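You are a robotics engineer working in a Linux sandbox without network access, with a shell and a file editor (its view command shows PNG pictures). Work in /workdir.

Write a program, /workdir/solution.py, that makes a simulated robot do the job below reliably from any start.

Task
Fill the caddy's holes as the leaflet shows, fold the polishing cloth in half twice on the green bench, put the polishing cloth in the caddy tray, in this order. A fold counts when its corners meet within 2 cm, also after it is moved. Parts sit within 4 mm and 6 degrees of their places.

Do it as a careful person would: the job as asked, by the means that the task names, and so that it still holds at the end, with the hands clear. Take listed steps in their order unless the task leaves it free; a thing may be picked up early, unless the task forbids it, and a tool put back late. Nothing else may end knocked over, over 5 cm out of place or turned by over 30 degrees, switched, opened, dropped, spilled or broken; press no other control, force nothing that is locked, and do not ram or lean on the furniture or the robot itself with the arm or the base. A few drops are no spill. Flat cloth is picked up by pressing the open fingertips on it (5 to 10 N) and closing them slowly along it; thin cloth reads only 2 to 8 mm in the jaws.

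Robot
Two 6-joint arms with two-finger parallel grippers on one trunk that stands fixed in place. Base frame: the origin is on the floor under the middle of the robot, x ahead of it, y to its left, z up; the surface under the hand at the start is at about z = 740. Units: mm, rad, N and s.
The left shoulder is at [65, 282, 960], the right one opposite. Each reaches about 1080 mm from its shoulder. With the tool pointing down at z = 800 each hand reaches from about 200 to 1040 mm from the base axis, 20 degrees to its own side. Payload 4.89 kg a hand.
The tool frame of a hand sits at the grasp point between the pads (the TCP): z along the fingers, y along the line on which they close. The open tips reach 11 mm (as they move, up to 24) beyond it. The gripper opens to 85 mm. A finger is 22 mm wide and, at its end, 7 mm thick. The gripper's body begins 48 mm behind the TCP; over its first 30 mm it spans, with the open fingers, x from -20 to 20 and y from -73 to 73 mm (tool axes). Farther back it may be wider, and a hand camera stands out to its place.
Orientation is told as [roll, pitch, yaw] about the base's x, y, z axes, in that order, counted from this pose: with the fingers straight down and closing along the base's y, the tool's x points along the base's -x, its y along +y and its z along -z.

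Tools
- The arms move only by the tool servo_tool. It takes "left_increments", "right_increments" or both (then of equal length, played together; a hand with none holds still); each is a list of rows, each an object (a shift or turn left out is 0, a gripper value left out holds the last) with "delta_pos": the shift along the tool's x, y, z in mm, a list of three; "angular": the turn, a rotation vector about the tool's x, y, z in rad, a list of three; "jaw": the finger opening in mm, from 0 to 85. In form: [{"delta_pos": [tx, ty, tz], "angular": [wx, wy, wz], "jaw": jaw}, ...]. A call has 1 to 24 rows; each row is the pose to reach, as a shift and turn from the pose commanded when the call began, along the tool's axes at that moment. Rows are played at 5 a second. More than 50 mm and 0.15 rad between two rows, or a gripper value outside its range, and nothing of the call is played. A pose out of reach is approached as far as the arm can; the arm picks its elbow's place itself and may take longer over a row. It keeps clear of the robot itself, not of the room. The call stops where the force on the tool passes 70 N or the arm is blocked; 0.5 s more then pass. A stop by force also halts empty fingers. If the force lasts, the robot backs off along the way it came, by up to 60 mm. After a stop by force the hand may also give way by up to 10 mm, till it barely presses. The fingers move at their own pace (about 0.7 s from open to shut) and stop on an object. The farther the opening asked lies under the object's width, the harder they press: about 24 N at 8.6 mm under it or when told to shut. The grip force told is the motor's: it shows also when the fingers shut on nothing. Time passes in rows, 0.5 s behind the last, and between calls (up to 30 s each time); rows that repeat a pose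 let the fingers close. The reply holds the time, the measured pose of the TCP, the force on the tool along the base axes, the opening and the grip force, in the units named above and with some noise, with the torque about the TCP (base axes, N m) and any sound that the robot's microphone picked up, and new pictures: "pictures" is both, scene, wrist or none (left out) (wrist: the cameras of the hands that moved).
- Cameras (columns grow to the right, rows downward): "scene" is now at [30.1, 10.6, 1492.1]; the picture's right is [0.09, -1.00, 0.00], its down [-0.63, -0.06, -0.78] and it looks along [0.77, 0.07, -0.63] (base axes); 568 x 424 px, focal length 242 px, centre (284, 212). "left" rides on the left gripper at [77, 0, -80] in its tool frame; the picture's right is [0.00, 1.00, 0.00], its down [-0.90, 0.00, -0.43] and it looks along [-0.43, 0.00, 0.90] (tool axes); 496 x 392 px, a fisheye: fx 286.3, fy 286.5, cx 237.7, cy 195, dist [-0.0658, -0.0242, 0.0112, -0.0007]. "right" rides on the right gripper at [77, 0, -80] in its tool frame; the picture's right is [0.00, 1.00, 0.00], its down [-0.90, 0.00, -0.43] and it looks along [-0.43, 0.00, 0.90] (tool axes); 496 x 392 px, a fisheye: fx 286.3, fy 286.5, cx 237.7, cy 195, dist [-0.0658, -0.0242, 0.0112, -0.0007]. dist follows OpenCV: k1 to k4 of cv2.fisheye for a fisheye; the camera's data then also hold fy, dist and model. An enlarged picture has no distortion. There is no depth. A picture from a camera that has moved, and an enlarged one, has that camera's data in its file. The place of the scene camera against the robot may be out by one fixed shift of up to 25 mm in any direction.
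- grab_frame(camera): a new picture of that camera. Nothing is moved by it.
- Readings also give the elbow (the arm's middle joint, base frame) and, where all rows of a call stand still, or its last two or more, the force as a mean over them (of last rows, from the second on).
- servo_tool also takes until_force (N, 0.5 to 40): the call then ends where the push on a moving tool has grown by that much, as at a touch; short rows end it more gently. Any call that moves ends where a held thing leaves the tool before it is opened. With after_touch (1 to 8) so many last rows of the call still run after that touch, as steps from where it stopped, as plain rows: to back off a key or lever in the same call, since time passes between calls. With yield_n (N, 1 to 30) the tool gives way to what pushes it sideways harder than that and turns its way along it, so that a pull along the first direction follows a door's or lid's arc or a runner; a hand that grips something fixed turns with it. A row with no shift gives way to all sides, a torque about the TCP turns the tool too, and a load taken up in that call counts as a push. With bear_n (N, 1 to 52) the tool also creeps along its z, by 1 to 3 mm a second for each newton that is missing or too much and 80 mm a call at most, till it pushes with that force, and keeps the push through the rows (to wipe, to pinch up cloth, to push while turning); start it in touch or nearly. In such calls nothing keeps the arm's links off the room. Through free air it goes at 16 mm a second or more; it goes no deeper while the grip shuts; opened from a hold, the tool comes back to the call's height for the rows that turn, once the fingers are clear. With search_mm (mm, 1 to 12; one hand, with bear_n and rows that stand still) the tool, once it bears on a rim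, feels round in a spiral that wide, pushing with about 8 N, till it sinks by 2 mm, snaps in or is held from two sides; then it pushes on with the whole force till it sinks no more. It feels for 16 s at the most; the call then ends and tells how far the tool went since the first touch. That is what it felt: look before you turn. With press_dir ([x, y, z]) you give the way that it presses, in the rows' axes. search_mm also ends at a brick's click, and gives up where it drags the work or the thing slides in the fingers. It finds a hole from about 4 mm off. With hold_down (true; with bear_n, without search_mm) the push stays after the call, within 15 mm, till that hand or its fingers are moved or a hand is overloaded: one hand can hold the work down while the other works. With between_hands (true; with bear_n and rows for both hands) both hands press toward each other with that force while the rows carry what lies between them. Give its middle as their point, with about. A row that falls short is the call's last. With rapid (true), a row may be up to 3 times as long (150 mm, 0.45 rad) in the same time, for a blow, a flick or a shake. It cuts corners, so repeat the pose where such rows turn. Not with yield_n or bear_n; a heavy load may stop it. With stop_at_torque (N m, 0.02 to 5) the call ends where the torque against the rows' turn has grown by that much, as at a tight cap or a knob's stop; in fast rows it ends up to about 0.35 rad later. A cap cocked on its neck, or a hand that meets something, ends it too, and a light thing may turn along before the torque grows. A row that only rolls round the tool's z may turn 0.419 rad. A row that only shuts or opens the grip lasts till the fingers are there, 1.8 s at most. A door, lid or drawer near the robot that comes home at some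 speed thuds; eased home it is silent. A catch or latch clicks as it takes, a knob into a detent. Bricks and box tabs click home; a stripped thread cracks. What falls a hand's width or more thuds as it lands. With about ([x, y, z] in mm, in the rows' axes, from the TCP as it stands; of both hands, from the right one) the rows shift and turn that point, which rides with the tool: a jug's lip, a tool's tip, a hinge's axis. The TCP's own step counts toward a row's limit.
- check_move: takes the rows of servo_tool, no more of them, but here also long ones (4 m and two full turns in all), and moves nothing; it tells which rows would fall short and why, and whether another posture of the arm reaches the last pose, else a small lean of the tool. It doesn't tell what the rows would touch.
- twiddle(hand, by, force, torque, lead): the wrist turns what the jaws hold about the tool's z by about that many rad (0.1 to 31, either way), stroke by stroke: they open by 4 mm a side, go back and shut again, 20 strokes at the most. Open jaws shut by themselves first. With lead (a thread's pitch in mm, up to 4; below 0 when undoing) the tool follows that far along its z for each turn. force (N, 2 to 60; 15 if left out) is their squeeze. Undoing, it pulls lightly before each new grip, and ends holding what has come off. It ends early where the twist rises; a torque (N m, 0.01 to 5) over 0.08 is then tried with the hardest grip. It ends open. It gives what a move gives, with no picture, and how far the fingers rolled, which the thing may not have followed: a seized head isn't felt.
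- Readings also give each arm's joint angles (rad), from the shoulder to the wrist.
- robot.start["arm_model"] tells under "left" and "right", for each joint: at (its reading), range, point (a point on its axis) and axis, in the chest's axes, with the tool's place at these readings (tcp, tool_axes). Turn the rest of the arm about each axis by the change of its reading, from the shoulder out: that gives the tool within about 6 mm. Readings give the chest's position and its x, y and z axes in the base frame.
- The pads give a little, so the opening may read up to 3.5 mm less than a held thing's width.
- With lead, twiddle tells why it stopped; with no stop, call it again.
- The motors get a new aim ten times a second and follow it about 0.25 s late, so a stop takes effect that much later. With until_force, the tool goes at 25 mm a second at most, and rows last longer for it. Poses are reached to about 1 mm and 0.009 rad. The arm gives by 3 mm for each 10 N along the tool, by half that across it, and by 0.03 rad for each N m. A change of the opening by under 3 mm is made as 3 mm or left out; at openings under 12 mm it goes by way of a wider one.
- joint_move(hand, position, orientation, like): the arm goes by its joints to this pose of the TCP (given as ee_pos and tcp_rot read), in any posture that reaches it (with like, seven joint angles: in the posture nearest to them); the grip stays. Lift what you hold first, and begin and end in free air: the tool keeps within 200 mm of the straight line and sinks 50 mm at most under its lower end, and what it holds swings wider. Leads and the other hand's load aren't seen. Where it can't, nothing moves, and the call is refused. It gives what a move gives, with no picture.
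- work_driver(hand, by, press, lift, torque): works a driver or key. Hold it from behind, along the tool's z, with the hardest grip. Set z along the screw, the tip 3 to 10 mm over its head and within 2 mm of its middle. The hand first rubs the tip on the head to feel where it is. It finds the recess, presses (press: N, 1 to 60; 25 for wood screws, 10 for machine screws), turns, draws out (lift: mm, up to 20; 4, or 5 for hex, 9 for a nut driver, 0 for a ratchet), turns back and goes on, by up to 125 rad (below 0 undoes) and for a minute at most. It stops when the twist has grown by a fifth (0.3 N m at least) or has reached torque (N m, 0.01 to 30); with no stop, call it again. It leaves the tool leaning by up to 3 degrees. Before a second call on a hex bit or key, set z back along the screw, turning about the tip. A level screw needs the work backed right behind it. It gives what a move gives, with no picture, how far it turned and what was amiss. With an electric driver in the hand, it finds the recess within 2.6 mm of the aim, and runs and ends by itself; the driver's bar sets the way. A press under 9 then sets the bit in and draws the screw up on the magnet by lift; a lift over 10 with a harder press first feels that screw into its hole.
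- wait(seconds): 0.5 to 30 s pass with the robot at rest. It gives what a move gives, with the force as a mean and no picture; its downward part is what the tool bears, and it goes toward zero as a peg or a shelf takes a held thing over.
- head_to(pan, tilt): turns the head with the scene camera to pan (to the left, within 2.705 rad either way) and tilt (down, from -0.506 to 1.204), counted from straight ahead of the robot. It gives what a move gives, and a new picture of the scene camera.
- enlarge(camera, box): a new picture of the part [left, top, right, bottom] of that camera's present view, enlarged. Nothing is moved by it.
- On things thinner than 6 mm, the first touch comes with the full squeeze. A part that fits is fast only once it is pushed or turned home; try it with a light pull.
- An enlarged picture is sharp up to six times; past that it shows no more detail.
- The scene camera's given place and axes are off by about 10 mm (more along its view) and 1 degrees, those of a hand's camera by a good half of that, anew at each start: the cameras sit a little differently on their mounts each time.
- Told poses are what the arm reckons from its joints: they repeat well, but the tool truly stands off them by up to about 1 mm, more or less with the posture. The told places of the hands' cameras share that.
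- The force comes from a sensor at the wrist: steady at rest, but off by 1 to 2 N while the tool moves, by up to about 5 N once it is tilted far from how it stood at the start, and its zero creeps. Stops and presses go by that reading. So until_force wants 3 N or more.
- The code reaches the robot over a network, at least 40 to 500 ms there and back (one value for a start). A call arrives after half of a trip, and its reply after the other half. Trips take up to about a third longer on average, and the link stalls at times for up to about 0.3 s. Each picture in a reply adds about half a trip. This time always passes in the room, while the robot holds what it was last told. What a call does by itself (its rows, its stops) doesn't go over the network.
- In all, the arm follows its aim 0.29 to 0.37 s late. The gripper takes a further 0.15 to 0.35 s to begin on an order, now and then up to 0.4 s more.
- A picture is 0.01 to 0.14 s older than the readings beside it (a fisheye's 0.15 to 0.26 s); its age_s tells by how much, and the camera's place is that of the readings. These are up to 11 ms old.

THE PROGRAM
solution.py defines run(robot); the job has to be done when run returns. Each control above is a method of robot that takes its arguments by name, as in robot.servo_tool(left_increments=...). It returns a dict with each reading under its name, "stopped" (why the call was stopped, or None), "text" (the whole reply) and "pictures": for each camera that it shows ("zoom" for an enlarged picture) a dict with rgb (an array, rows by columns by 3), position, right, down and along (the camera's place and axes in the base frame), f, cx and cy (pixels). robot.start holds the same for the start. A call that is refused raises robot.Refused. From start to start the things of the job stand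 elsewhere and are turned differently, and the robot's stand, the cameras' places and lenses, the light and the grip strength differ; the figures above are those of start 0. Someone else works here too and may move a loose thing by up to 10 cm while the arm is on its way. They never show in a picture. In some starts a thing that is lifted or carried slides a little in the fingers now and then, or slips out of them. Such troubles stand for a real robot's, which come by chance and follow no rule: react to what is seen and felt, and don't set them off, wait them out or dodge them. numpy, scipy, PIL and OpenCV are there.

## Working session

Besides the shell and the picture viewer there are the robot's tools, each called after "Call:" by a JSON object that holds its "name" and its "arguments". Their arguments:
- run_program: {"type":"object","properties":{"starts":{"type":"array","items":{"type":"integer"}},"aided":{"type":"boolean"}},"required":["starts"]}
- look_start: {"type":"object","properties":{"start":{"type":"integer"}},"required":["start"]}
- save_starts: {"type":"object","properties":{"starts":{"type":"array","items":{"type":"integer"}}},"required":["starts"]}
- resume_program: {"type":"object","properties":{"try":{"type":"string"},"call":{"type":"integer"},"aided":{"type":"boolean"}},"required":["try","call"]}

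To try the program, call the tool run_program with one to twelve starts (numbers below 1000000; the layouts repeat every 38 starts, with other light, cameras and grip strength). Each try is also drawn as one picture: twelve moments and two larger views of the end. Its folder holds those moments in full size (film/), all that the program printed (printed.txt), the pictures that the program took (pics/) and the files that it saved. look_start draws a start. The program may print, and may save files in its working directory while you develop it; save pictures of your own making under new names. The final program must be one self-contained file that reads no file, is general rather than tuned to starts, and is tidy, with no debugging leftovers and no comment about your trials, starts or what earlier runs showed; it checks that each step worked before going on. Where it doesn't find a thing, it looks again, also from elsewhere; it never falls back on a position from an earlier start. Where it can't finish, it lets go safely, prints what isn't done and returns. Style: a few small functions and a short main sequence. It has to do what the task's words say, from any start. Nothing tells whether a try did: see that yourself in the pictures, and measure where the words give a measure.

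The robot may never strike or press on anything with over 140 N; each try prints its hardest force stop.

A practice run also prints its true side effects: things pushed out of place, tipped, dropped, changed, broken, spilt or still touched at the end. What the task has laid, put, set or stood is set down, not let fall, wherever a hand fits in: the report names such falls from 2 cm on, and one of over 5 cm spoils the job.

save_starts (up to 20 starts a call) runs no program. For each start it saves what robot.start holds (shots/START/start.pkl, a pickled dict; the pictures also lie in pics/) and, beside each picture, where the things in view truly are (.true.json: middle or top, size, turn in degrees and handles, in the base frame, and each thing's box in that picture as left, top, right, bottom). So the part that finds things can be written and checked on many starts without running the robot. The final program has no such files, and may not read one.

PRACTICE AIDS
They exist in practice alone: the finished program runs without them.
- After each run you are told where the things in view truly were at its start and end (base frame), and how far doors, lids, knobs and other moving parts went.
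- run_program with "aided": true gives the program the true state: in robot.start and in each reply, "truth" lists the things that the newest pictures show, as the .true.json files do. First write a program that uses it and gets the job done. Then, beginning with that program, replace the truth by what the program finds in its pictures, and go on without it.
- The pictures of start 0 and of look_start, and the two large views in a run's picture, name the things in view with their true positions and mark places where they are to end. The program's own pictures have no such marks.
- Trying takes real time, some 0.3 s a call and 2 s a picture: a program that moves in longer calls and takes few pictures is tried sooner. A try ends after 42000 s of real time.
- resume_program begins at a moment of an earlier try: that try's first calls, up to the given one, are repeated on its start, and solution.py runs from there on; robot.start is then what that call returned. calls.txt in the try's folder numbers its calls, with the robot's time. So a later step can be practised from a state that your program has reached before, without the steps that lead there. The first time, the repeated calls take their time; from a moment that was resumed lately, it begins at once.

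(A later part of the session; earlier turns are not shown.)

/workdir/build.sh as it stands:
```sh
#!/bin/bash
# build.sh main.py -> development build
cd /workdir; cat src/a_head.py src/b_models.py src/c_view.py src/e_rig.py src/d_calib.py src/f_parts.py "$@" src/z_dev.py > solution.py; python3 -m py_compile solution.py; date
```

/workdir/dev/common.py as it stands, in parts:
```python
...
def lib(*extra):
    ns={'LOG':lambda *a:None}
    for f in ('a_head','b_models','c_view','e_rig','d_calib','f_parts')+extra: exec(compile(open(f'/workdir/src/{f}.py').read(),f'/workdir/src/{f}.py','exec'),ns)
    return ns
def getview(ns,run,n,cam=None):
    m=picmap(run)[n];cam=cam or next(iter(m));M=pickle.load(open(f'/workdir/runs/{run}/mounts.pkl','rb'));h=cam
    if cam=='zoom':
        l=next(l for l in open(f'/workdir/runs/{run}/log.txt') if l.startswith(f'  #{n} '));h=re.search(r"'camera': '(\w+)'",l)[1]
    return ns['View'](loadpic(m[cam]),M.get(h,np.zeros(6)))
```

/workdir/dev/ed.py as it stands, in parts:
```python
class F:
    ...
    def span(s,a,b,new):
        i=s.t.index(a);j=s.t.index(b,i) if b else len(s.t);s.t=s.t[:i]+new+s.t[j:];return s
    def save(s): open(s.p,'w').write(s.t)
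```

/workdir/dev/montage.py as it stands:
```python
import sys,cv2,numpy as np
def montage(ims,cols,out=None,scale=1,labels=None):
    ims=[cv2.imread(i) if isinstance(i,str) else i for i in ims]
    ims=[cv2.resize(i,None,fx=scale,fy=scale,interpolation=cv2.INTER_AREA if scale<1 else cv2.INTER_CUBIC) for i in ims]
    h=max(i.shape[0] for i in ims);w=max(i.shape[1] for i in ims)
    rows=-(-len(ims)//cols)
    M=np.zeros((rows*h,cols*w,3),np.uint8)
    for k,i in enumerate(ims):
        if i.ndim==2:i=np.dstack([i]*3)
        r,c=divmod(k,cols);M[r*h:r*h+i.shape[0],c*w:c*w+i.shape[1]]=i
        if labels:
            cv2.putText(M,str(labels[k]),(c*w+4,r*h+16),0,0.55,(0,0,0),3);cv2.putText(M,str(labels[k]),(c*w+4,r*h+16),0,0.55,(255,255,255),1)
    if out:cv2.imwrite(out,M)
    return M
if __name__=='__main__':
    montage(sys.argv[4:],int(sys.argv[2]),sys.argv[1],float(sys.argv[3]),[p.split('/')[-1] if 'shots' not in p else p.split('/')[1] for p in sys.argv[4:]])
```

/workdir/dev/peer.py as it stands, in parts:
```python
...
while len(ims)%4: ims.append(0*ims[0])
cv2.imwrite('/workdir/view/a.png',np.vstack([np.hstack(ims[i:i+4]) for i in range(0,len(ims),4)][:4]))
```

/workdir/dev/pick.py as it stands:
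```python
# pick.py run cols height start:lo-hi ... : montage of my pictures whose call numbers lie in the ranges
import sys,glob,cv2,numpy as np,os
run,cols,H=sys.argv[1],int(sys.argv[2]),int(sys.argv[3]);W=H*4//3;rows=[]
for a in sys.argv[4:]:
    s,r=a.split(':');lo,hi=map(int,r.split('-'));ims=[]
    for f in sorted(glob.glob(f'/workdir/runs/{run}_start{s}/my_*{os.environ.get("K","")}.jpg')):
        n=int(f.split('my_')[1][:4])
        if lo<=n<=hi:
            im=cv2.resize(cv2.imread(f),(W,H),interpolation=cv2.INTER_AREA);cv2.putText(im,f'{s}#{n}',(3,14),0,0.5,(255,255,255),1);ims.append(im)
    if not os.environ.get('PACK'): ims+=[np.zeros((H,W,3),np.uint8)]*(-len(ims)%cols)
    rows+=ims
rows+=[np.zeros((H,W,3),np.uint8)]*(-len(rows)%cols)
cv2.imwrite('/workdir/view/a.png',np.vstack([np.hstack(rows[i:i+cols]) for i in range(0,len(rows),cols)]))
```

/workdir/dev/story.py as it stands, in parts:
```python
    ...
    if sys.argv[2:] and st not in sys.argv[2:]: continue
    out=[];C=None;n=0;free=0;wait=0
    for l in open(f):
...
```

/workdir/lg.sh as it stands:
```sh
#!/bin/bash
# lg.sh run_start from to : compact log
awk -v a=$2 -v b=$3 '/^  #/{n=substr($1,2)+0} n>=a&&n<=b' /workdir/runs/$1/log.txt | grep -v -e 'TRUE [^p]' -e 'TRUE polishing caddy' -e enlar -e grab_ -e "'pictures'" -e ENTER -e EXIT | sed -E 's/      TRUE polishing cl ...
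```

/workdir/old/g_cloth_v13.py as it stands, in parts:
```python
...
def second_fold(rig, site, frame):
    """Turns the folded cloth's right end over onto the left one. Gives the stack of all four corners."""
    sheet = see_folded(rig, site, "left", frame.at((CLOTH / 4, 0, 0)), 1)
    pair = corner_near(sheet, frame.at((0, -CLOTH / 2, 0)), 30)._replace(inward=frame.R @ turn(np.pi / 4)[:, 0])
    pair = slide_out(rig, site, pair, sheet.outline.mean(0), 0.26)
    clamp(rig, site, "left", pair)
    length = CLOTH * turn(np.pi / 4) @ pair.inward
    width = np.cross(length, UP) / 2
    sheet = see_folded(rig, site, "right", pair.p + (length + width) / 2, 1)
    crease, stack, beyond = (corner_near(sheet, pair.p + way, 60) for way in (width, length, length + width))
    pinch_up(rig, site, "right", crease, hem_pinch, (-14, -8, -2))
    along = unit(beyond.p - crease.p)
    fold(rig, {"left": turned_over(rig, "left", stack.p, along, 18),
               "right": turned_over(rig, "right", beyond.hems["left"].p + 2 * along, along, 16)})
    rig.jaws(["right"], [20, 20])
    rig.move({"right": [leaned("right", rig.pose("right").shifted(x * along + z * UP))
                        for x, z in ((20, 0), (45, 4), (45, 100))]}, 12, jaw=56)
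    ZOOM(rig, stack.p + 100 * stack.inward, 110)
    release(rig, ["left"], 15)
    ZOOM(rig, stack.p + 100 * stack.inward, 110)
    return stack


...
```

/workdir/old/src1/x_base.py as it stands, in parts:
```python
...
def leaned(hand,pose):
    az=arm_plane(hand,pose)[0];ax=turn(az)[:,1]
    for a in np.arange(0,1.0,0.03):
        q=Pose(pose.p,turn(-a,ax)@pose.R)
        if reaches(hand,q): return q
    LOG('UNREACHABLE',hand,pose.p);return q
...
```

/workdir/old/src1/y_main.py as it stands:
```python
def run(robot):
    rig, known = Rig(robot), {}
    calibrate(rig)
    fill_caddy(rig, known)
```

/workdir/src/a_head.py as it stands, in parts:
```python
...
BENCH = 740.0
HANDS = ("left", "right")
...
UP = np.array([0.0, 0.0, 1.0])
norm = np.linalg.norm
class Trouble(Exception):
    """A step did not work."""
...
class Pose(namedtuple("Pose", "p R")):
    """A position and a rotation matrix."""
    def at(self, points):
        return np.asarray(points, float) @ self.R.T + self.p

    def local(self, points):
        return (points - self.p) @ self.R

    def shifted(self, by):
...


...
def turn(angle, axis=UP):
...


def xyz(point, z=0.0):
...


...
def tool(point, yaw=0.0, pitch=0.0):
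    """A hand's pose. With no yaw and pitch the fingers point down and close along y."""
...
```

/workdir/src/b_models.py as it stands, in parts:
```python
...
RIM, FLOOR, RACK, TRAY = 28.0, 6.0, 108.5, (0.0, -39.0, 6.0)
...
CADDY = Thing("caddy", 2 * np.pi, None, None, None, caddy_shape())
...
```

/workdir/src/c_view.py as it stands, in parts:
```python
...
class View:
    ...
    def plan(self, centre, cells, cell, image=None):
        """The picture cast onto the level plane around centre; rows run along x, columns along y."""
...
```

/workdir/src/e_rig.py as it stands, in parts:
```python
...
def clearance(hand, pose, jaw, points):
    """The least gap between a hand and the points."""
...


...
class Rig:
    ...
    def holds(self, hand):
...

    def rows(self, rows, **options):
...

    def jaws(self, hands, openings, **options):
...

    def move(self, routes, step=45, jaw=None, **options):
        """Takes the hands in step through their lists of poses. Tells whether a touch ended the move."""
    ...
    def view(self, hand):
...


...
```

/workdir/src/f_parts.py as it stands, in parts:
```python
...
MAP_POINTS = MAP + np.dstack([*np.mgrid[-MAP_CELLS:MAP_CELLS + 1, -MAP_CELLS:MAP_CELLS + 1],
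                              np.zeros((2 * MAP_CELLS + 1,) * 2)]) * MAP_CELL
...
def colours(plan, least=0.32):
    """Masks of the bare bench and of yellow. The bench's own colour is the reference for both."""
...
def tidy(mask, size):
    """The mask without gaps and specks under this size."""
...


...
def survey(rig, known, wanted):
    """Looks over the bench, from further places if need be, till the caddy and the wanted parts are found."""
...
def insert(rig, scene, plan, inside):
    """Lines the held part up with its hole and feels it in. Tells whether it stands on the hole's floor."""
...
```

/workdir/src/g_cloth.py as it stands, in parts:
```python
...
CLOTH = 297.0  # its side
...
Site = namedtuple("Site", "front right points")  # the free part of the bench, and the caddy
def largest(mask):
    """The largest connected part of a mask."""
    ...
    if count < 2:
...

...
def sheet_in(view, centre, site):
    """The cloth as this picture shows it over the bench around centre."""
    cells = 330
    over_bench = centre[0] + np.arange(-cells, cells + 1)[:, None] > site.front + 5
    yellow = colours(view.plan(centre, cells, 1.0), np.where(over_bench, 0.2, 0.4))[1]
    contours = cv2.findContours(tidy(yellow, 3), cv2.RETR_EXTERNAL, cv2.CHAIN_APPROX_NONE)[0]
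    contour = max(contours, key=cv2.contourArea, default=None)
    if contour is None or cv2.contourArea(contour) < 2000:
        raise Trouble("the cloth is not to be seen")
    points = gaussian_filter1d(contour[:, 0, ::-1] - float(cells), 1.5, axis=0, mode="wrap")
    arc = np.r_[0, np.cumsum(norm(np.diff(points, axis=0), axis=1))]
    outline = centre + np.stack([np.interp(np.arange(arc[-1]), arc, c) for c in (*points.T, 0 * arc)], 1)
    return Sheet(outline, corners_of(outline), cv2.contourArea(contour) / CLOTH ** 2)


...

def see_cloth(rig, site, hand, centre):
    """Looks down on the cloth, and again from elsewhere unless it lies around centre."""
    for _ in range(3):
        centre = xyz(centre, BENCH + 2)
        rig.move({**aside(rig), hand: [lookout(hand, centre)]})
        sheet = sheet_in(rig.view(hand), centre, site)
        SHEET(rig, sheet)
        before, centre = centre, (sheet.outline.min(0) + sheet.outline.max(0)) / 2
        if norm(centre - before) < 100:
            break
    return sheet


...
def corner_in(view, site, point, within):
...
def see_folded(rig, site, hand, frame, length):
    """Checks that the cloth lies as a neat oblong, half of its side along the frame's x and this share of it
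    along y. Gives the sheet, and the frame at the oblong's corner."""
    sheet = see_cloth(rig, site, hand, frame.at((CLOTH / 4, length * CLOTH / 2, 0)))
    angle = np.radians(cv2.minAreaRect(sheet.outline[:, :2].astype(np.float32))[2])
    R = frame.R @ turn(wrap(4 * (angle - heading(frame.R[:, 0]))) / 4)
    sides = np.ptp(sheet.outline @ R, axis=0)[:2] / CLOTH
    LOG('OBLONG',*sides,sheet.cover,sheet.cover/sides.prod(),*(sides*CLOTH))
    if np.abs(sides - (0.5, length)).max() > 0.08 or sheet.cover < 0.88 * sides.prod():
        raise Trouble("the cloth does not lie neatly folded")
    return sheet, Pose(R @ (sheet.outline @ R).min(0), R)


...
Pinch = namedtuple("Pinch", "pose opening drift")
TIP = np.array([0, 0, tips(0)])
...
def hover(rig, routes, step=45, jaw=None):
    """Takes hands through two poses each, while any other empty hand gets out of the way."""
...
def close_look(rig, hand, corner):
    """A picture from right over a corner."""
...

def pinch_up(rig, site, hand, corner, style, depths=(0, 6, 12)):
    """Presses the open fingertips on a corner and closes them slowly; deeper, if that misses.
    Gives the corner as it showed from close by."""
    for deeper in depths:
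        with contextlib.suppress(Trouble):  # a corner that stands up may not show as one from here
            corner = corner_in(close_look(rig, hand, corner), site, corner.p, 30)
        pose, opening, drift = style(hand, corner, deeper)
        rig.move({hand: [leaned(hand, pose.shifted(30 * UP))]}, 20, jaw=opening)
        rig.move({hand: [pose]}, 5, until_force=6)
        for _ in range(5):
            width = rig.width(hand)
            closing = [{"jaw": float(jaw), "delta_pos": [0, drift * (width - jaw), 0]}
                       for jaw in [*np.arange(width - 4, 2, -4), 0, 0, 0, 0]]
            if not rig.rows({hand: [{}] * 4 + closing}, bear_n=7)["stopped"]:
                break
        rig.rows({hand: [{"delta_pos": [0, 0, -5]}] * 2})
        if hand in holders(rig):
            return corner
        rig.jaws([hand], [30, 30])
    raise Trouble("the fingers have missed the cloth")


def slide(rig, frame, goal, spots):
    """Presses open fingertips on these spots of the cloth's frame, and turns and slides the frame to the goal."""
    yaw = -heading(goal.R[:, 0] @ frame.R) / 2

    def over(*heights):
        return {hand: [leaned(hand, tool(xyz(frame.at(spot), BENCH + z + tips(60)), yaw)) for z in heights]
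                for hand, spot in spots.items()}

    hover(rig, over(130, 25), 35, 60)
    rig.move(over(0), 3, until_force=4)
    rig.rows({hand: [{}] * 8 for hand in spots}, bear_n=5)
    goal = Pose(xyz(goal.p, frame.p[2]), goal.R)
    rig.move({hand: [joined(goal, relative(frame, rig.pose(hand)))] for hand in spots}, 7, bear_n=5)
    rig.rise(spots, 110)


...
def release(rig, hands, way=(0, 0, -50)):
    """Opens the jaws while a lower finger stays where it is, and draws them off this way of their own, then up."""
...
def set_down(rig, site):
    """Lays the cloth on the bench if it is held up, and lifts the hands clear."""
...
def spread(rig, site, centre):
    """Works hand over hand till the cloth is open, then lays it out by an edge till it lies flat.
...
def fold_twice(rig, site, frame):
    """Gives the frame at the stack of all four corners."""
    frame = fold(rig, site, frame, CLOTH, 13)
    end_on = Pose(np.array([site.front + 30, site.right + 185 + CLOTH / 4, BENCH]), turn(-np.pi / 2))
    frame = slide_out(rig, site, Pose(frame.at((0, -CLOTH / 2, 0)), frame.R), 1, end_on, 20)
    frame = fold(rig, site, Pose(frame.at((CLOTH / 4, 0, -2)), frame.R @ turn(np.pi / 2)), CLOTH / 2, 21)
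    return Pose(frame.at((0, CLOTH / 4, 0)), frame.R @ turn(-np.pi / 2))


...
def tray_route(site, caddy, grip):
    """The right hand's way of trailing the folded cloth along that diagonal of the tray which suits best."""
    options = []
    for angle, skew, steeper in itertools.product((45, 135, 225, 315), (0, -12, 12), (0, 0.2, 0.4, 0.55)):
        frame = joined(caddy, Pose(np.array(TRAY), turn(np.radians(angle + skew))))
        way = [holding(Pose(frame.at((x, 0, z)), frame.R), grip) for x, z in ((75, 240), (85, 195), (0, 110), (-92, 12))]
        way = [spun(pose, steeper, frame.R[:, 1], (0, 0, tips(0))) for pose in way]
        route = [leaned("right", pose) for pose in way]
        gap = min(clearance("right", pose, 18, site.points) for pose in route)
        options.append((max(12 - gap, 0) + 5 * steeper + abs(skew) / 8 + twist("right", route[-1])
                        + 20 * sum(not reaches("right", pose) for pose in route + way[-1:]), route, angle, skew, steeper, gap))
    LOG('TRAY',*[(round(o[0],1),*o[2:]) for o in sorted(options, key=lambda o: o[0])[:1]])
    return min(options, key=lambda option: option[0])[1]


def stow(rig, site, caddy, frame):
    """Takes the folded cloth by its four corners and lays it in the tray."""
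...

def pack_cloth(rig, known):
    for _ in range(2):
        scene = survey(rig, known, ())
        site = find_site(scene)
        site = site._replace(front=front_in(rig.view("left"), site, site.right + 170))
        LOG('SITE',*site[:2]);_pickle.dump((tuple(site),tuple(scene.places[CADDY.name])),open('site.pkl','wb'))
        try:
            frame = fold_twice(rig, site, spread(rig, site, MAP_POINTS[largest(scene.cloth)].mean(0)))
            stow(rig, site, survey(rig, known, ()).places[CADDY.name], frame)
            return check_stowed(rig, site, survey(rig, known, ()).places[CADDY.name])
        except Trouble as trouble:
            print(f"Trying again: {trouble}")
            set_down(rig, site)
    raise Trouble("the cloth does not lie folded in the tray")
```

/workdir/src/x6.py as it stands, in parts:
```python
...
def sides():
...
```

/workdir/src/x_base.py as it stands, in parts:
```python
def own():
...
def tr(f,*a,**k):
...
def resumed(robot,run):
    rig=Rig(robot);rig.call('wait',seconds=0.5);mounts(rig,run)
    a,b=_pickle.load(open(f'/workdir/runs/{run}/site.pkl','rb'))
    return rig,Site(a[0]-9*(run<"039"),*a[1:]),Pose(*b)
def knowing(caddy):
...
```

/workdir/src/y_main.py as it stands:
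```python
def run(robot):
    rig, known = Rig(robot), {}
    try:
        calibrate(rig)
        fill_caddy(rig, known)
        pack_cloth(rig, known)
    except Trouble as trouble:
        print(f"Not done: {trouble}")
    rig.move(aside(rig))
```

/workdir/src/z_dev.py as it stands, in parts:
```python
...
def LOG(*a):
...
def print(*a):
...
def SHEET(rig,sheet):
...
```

```bash
cd /workdir && cat dev/common.py; grep -l "STOWED\|EXIT stow" runs/0[5-7]*/log.txt | tr '\n' ' '; grep -n "TRAY" src/b_models.py
```

```text
import json,pickle,sys,glob,os
import numpy as np,cv2
sys.path.insert(0,'/workdir/dev')
from montage import montage
np.set_printoptions(precision=2,suppress=True,linewidth=200)
def truth(s):
    T={}
    for c in ['scene','left','right']:
        for t in json.load(open(f'/workdir/shots/{s}/pics/000_{c}.true.json'))['things']: T[t['name']]=t
    return T
def start(s): return pickle.load(open(f'/workdir/shots/{s}/start.pkl','rb'))
def loadpic(p):
    p=p.rsplit('.',1)[0]
    d=json.load(open(p+'.json'))
    d={k:(np.array(v) if isinstance(v,list) else v) for k,v in d.items()}
    d['rgb']=cv2.imread(p+'.png')[...,::-1].copy()
    return d
def project(pic,P):
    d=np.asarray(P,float)-pic['position']
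    x,y,z=d@pic['right'],d@pic['down'],d@pic['along']
    if pic.get('model')=='fisheye':
        r=np.hypot(x,y)+1e-9;t=np.arctan2(r,z);k=pic['dist']
        s=t*(1+k[0]*t**2+k[1]*t**4+k[2]*t**6+k[3]*t**8)/r
    else: s=1/np.maximum(z,1e-6)
    return np.stack([pic['cx']+pic['f']*x*s,pic['cy']+pic.get('fy',pic['f'])*y*s],-1)
def ortho(pic,c,half,z,res=1):
    g=np.arange(half,-half,-res)
    X,Y=np.meshgrid(c[0]+g,c[1]+g,indexing='ij')
    uv=project(pic,np.stack([X,Y,np.full_like(X,z)],-1)).astype(np.float32)
    return cv2.remap(pic['rgb'],uv[...,0],uv[...,1],cv2.INTER_CUBIC)
import re
def picmap(run):
    "call number -> {camera: path}"
    run=run if run.startswith('/') else '/workdir/runs/'+run
    calls=[int(re.match(r'\s*#(\d+)',l)[1]) for l in open(run+'/log.txt') if l.startswith('  #') and ("'pictures'" in l or re.match(r'\s*#\d+ (enlar|grab_|head_)',l))]
    G={}
    for f in sorted(glob.glob(run+'/pics/*.png'),key=lambda f:int(os.path.basename(f).split('_')[0])):
        n,c=os.path.basename(f)[:-4].split('_',1)
        G.setdefault(int(n),{})[c]=f
    return dict(zip(calls,list(G.values())[-len(calls):]))
def lib(*extra):
    ns={'LOG':lambda *a:None}
    for f in ('a_head','b_models','c_view','e_rig','d_calib','f_parts')+extra: exec(compile(open(f'/workdir/src/{f}.py').read(),f'/workdir/src/{f}.py','exec'),ns)
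    return ns
def getview(ns,run,n,cam=None):
    m=picmap(run)[n];cam=cam or next(iter(m));M=pickle.load(open(f'/workdir/runs/{run}/mounts.pkl','rb'));h=cam
    if cam=='zoom':
        l=next(l for l in open(f'/workdir/runs/{run}/log.txt') if l.startswith(f'  #{n} '));h=re.search(r"'camera': '(\w+)'",l)[1]
    return ns['View'](loadpic(m[cam]),M.get(h,np.zeros(6)))
runs/050_start12/log.txt runs/057_start0/log.txt runs/058_start0/log.txt runs/059_start0/log.txt runs/060_start0/log.txt runs/061_start22/log.txt runs/061_start29/log.txt runs/061_start30/log.txt runs/062_start0/log.txt runs/063_start36/log.txt runs/067_start11/log.txt runs/067_start13/log.txt runs/067_start14/log.txt runs/067_start15/log.txt runs/067_start16/log.txt runs/067_start2/log.txt runs/067_start4/log.txt runs/067_start6/log.txt runs/067_start7/log.txt runs/070_start18/log.txt runs/070_start5/log.txt runs/077_start17/log.txt runs/079_start3/log.txt runs/079_start9/log.txt 26:              (oblong(204, 209, FLOOR, y=TRAY[1]), (175, 155, 115)),
39:RIM, FLOOR, RACK, TRAY = 28.0, 6.0, 108.5, (0.0, -39.0, 6.0)
```

```bash
cd /workdir && cat > dev/trayseg.py <<'E'
from common import *
ns=lib('g_cloth');globals().update({k:v for k,v in ns.items() if k!='__builtins__'})
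ims=[]
for f in sorted(glob.glob('/workdir/runs/0[6-9]*/log.txt')):
    t=open(f).read();run=f.split('/')[-2]
    if 'EXIT stow' not in t or not os.path.exists(f'/workdir/runs/{run}/site.pkl'): continue
    after=t[t.rindex('EXIT stow'):]
    m=[x for x in re.finditer(r"#(\d+) servo \S+ R1 [^\n]*pictures[^\n]*\n(?:      TRUE[^\n]*\n)*SHEET",after)]
    if not m: continue
    n=int(m[0][1]);v=getview(ns,run,n,'right')
    a,b=pickle.load(open(f'/workdir/runs/{run}/site.pkl','rb'));site=Site(*a);caddy=Pose(*b)
    c=caddy.at(TRAY)+4*UP;plan=v.plan(c,330,1.0)
    im=plan[150:-150,150:-150,::-1].copy()
    for least,col in ((0.2,(0,0,255)),(0.45,(255,0,0))):
        y=tidy(colours(plan,least)[1],3)[150:-150,150:-150]
        cv2.drawContours(im,cv2.findContours(y,cv2.RETR_EXTERNAL,cv2.CHAIN_APPROX_NONE)[0],-1,col,1)
    r,g,bl=np.moveaxis(np.log(cv2.GaussianBlur(plan,None,0.7)+np.float32(8)),2,0)
    Y=g-bl-np.median((g-bl)[colours(plan)[0]])
    x,y=np.mgrid[-330:331,-330:331];L=caddy.local(c+np.dstack([x,y,0*x]))-TRAY;d=np.abs(L[...,:2]).max(2)
    print(run,'cloth',np.percentile(Y[d<45],[1,50]),'wood',np.percentile(Y[(d>97)&(d<108)],[50,90,99]))
    cv2.putText(im,run,(3,15),0,0.5,(255,255,255),1);ims.append(cv2.resize(im,(300,300),interpolation=cv2.INTER_AREA))
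while len(ims)%6: ims.append(ims[0]*0)
cv2.imwrite('/workdir/view/a.png',np.vstack([np.hstack(ims[i:i+6]) for i in range(0,len(ims),6)]))
E
python3 dev/trayseg.py
```

```text
061_start22 cloth [0.84 0.88] wood [0.06 0.1  0.12]
061_start29 cloth [0.63 0.87] wood [0.06 0.82 0.88]
061_start30 cloth [0.74 0.85] wood [0.05 0.12 0.16]
063_start36 cloth [0.79 0.85] wood [0.05 0.09 0.11]
067_start11 cloth [0.73 0.87] wood [0.06 0.13 0.35]
067_start13 cloth [0.73 0.87] wood [0.06 0.11 0.15]
067_start14 cloth [0.78 0.84] wood [0.05 0.1  0.15]
067_start15 cloth [0.68 0.83] wood [0.05 0.1  0.22]
067_start16 cloth [0.8  0.85] wood [0.04 0.09 0.12]
067_start2 cloth [0.83 0.87] wood [0.05 0.1  0.15]
067_start4 cloth [0.81 0.86] wood [0.06 0.1  0.12]
067_start6 cloth [0.83 0.87] wood [0.07 0.12 0.16]
067_start7 cloth [0.82 0.85] wood [0.06 0.11 0.15]
070_start18 cloth [0.73 0.85] wood [0.06 0.1  0.12]
070_start5 cloth [0.72 0.86] wood [0.06 0.13 0.18]
079_start3 cloth [0.05 0.76] wood [0.06 0.85 0.89]
079_start9 cloth [0.82 0.87] wood [0.05 0.12 0.2 ]
```

View /workdir/view/a.png

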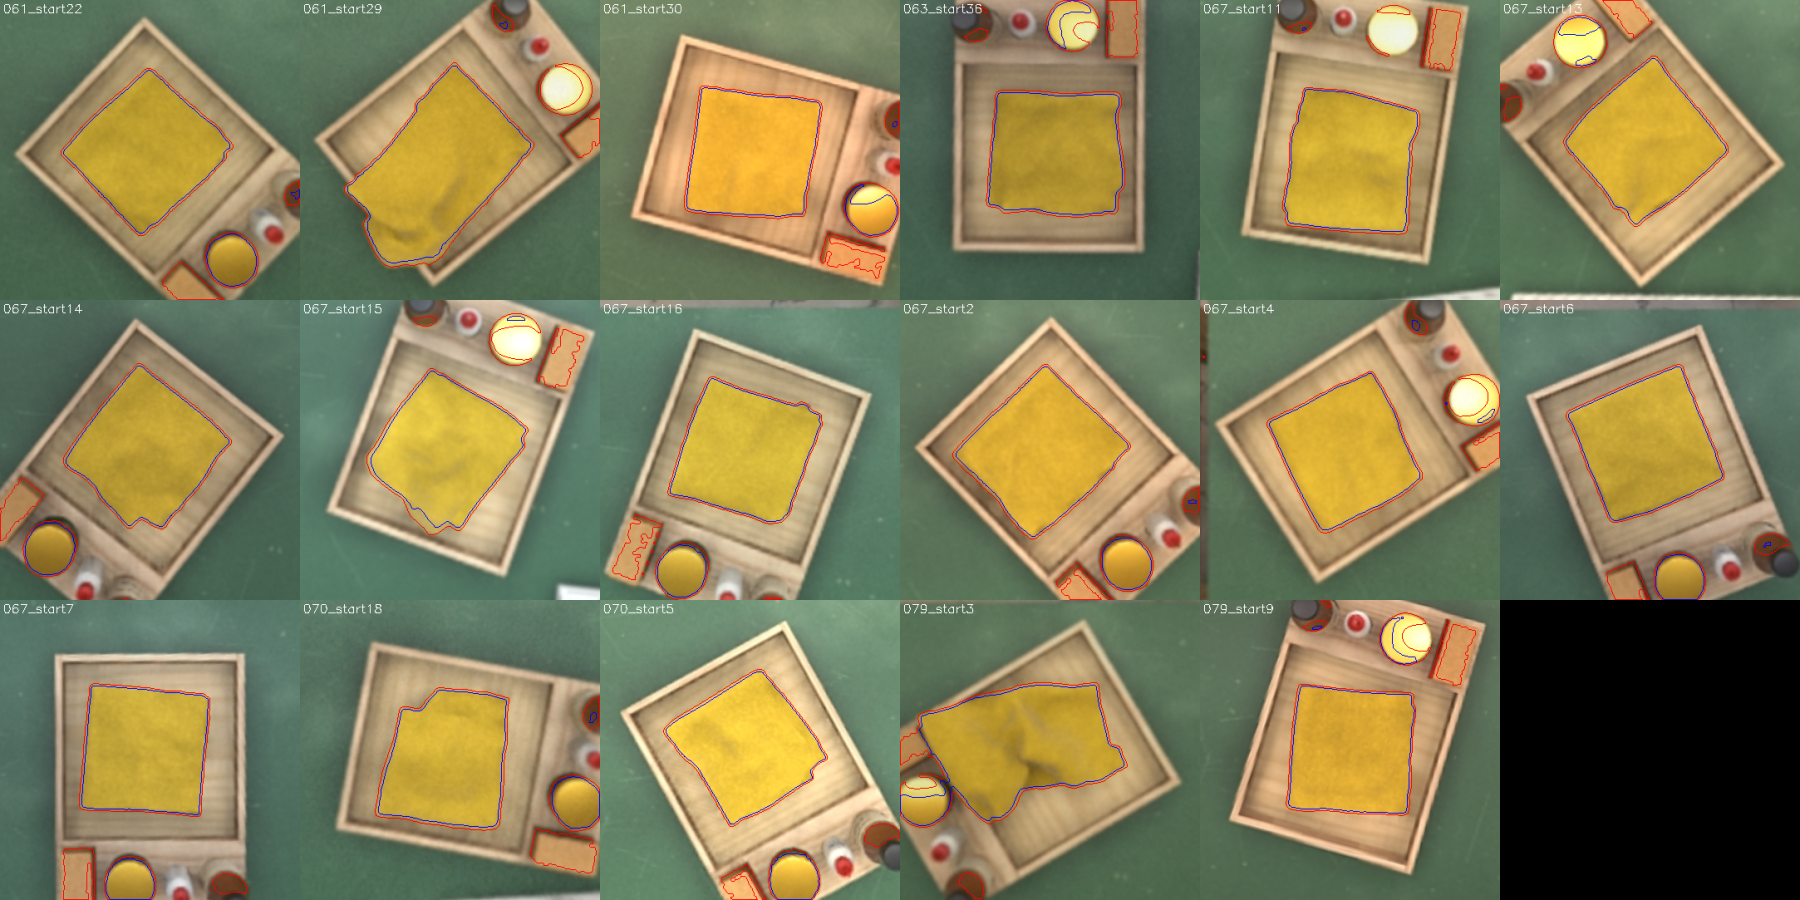

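```bash
cd /workdir && PACK=1 K='[sz]' python3 dev/pick.py 079 7 200 31:137-424
```

```text
(no output)
```

View /workdir/view/a.png

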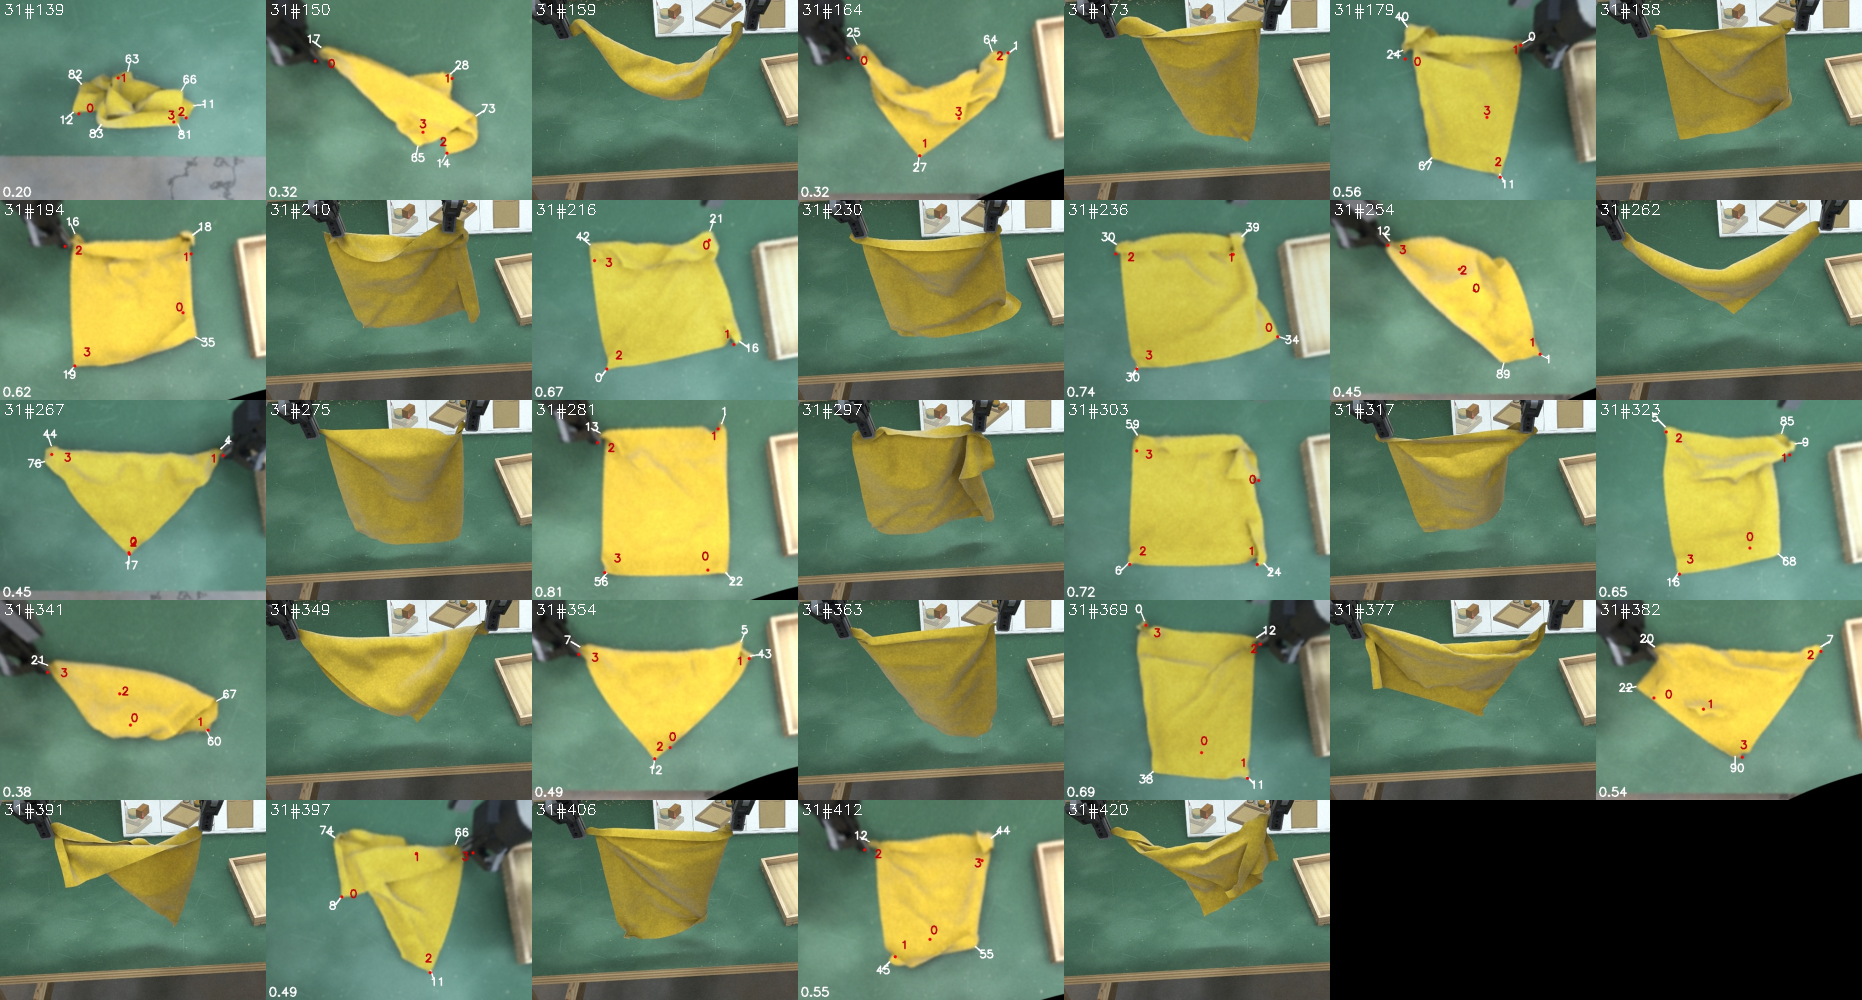

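```bash
cd /workdir && python3 - <<'E'
import sys;sys.path.insert(0,'dev');from ed import F
f=F('g_cloth.py')
f.rep('''    over_bench = centre[0] + np.arange(-cells, cells + 1)[:, None] > site.front + 5
    yellow = colours(view.plan(centre, cells, 1.0), np.where(over_bench, 0.2, 0.4))[1]''','''    on_green = (centre[0] + np.arange(-cells, cells + 1)[:, None] > site.front + 5) & (centre[2] < BENCH + FLOOR)
    yellow = colours(view.plan(centre, cells, 1.0), np.where(on_green, 0.2, 0.4))[1]''')
f.rep('''def see_cloth(rig, site, hand, centre):''','''def see_cloth(rig, site, hand, centre, ground=BENCH):''')
f.rep('''        centre = xyz(centre, BENCH + 2)
        rig.move({**aside''','''        centre = xyz(centre, ground + 2)
        rig.move({**aside''')
f.rep("frame.at((CLOTH / 4, length * CLOTH / 2, 0)))","frame.at((CLOTH / 4, length * CLOTH / 2, 0)), frame.p[2])")
f.rep("np.abs(sides - (0.5, length)).max() > 0.08 or sheet.cover < 0.88 * sides.prod()","np.abs(sides - (0.5, length) - 0.012).max() > 0.028 or sheet.cover < 0.92 * sides.prod()")
f.rep("Pose(R @ (sheet.outline @ R).min(0), R)","Pose(xyz(R @ (sheet.outline @ R).min(0), frame.p[2]), R)")
f.rep("(CLOTH / 4, 0, -2)","(CLOTH / 4, 0, 0)")
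f.rep("(-92, 12))]","(-92, 10))]")
f.span("def pinch_up(","def slide(",'''def pinched(rig, hand, pinch):
    """Presses the open fingertips on the cloth and closes them slowly. Tells whether they hold it."""
    pose, opening, drift = pinch
    rig.move({hand: [leaned(hand, pose.shifted(30 * UP))]}, 20, jaw=opening)
    rig.move({hand: [pose]}, 5, until_force=6)
    for _ in range(5):
        width = rig.width(hand)
        closing = [{"jaw": float(jaw), "delta_pos": [0, drift * (width - jaw), 0]}
                   for jaw in [*np.arange(width - 4, 2, -4), 0, 0, 0, 0]]
        if not rig.rows({hand: [{}] * 4 + closing}, bear_n=7)["stopped"]:
            break
    rig.rows({hand: [{"delta_pos": [0, 0, -5]}] * 2})
    if not rig.holds(hand):
        rig.jaws([hand], [30, 30])
    return rig.holds(hand)


def pinch_up(rig, site, hand, corner, style):
    """Pinches a corner; deeper, if that misses. Gives the corner as it showed from close by."""
    for deeper in (0, 6, 12):
        with contextlib.suppress(Trouble):  # a corner that stands up may not show as one from here
            corner = corner_in(close_look(rig, hand, corner), site, corner.p, 30)
        if pinched(rig, hand, style(hand, corner, deeper)):
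            return corner
    raise Trouble("the fingers have missed the cloth")


''')
f.rep('''def pack_cloth(rig, known):
    for _ in range(2):''','''def unstow(rig, site, caddy):
    """Takes the cloth from the tray back to the bench."""
    poses = [tool(caddy.at(TRAY) + TIP, yaw) for yaw in np.arange(-1.6, 1.6, 0.2)]
    pose = leaned("right", max(poses, key=lambda pose: clearance("right", pose, 44, site.points)))
    hover(rig, {"right": [leaned("right", pose.shifted(z * UP)) for z in (200, 80)]}, jaw=44)
    if not pinched(rig, "right", Pinch(pose, 44, 0)):
        raise Trouble("the fingers have missed the cloth")
    rig.move({"right": [leaned("right", pose.shifted(400 * UP))]}, 30)
    set_down(rig, site)


def pack_cloth(rig, known):
    for _ in range(4):''')
f.rep('''            frame = fold_twice(rig, site, spread(rig, site, MAP_POINTS[largest(scene.cloth)].mean(0)))
''','''            centre, caddy = MAP_POINTS[largest(scene.cloth)].mean(0), scene.places[CADDY.name]
            if norm(centre - caddy.at(TRAY)) < 100:
                unstow(rig, site, caddy)
                continue
            frame = fold_twice(rig, site, spread(rig, site, centre))
''')
f.save()
E
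cat > src/x1.py <<'E'
def run(robot):
    rig,site,caddy=resumed(robot,'079_start3')
    release(rig,HANDS,(40,0,-7))
    frame=Pose(np.array([675.,109,740]),turn(np.radians(-120)))
    known=knowing(caddy)
    stow(rig,site,caddy,frame)
    _b.print(own().round().tolist())
    tr(check_stowed,rig,site,caddy)
    scene=survey(rig,known,())
    LOG(MAP_POINTS[largest(scene.cloth)].mean(0)-caddy.at(TRAY))
    unstow(rig,site,caddy)
    scene=survey(rig,known,())
E
./build.sh src/g_cloth.py src/x_base.py src/x1.py
```

```text
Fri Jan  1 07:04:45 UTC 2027
```

Call:
{"name": "resume_program", "arguments": {"try": "079_start3", "call": 335, "aided": true}}

```text
start 3: the program ran to its end; ended at 920 s after 53 calls; force stops 0; side effects: none; picture: runs/081_start3/film.png
truly, at the start (base frame, mm): polishing caddy middle [728.0, -328.0, 754.0], turned -149.0 degrees; shellac bottle middle [854.0, 124.0, 798.0], turned 82.0 degrees; oil dropper middle [798.0, -10.0, 791.0], turned -31.0 degrees; beeswax jar middle [727.0, -91.0, 767.0], turned 75.0 degrees; cork block middle [832.0, 266.0, 762.0], turned 55.0 degrees; polishing cloth middle [646.0, 165.0, 756.0], its own corners [[605.0, 254.0, 741.0], [695.0, 188.0, 741.0], [619.0, 59.0, 741.0], [621.0, 78.0, 747.0]], 20% lying open; green bench top [878.0, -20.0, 740.0], turned -90.0 degrees; caddy tray top [709.0, -294.0, 746.0], turned -149.0 degrees
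truly, at the end (base frame, mm): polishing caddy middle [729.0, -328.0, 754.0], turned -150.0 degrees; shellac bottle middle [853.0, -382.0, 804.0], turned 38.0 degrees; oil dropper middle [811.0, -406.0, 797.0], turned -30.0 degrees; beeswax jar middle [763.0, -433.0, 773.0], turned 46.0 degrees; cork block middle [713.0, -463.0, 768.0], turned 31.0 degrees; polishing cloth middle [760.0, 35.0, 750.0], its own corners [[768.0, 156.0, 741.0], [647.0, 153.0, 741.0], [723.0, 72.0, 743.0], [773.0, -9.0, 758.0]], 36% lying open; green bench top [878.0, -20.0, 740.0], turned -90.0 degrees; caddy tray top [709.0, -294.0, 746.0], turned -150.0 degrees
[[741.0, -209.0, 747.0], [733.0, -209.0, 750.0], [739.0, -207.0, 753.0], [733.0, -207.0, 752.0]]
real 356
```

```bash
cd /workdir && python3 dev/story.py 081; ./lg.sh 081_start3 15 70 | cut -c1-170 | grep -v "^CLOSE"
```

```text
  #16 R24 [525 -61 780] [-52  -4  95] w70 
  #17 R1 [525 -61 749] [-52  -4  95] w70 
  #18 R11 [533 2.8 749] [-52  -4  95] w70 
  #20 R10 [533 2.7 780] [-52  -4  95] w70 
   T 509,17,755 | 509,12,756 | 506,17,760 | 501,6,762
  #21 R10 [506 2.4 760] [-53  -5  96] w3.7 
   T 508,17,758 | 508,12,758 | 504,17,762 | 498,6,765
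  #22 R3 [506 2.4 760] [-53  -5  96] w3.7 
TRAY ((2.3),45,0,0.4,(18))
  #24 R24 [665 -293 1106] [-36  -8  22] w3.1 
   T 680,-289,1103 | 674,-291,1103 | 678,-287,1108 | 666,-287,1113
  #25 R4 [683 -386 1108] [-31  -9  -2] w2.7 
   T 700,-389,1105 | 692,-388,1106 | 697,-387,1111 | 686,-383,1116
   T 700,-389,1105 | 692,-389,1105 | 697,-387,1110 | 686,-383,1116
   T 700,-389,1105 | 692,-388,1105 | 697,-387,1110 | 686,-383,1116
  #28 R22 [720 -226 783] [-30 -10  -2] w3.1 
   T 737,-229,780 | 729,-228,780 | 734,-227,786 | 723,-222,791
  #29 R2 [720 -226 783] [-30 -10  -3] w11 
   T 737,-225,778 | 731,-226,779 | 735,-227,786 | 727,-220,787
  #30 R4 [720 -230 786] [-30 -10  -3] w30 
   T 739,-223,774 | 733,-222,775 | 737,-222,781 | 729,-217,782
  #31 R9 [713 -204 928] [-30 -10  -3] w30 
   T 741,-209,747 | 733,-209,750 | 739,-207,753 | 733,-207,752
  #33 L7 [540 519 1120] a0 w60 R7 [747 -296 1177] [ 0  8 -1] w30 
SHEET 0.24 (675,-403) d8 (804,-333) d10 (613,-273) d9 (737,-210) d21
OBLONG 0.51 0.5 0.24 0.96 150 148
STOWED 86
  #35 L8 [720 219 1201] a0 w85 R8 [720 -220 1200] a0 w85 
[  1.7 -20  -6. ]
  #37 L11 [540 520 1119] a0 w43 R11 [708 -295 850] a-11 w43 
  #38 R3 [708 -294 799] a-11 w44 
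  #39 R6 [709 -295 770] a-11 F[1.1 0.9 1.9] w44 {'until_force': 6}
   T 741,-209,747 | 733,-209,750 | 738,-207,754 | 732,-207,753
  #40 R18 [709 -295 772] a-11 F[1.6 0.3 5.7] w2.0 {'bear_n': 7}
   T 737,-219,747 | 730,-221,751 | 740,-225,760 | 727,-230,756
  #41 R2 [709 -295 774] a-11 w2.0 
   T 739,-211,747 | 731,-212,753 | 741,-214,761 | 722,-228,753
  #42 R14 [709 -293 1169] a-11 w2.0 
   T 776,-354,957 | 700,-291,851 | 647,-283,948 | 718,-287,1076
  #43 L2 [541 520 1119] a0 w11 
   T 777,-351,956 | 702,-288,851 | 647,-276,948 | 718,-288,1076
  #44 L4 [541 520 1119] a0 w30 
   T 774,-351,956 | 701,-288,851 | 647,-276,948 | 718,-288,1076
  #45 L9 [540 520 1269] a0 w30 
  #46 L4 [540 520 1120] a0 w30 
   T 775,-351,956 | 701,-288,851 | 647,-276,948 | 717,-289,1076
  #47 R24 [466 277 1197] [-6 -8 90] w2.0 
   T 502,351,985 | 486,289,878 | 460,224,969 | 455,297,1106
  #48 R24 [815 -49 774] a90 w2.0 
   T 767,155,741 | 647,153,741 | 723,72,743 | 776,-11,758
  #49 R2 [815 -49 774] a90 w11 
   T 767,156,741 | 647,153,741 | 723,72,743 | 776,-9,758
  #50 R4 [815 -49 774] a90 w29 
   T 768,156,741 | 647,153,741 | 723,72,743 | 772,-9,758
  #51 R9 [816 -49 924] a90 w29 
   T 768,156,741 | 647,153,741 | 723,72,743 | 773,-9,758
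  #52 L12 [719 220 1201] a0 w85 R12 [720 -220 1200] a0 w85 
Traceback (most recent call last):
  File "/workdir/dev/story.py", line 24, in <module>
    out.append((h[1] if style=='h' else h[1].lower())+(str(d.argmin()) if d.min()<(60 if style=='h' else 24) else '?')+('x' if wd<0.7 else f'w{wd:.0f}' if wd>2.4 else ''))
                        ^^^^^
NameError: name 'style' is not defined. Did you mean: 'type'?
```

```bash
cd /workdir && sed -i 's/out=\[\];C=None/style="t";out=[];C=None/' dev/story.py && sed -i "s/'x' if wd<0.7/'x' if wd<0.25/" dev/story.py && ./build.sh src/g_cloth.py src/y_main.py && cp src/g_cloth.py old/g_cloth_082.py
```

```text
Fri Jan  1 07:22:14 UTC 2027
```

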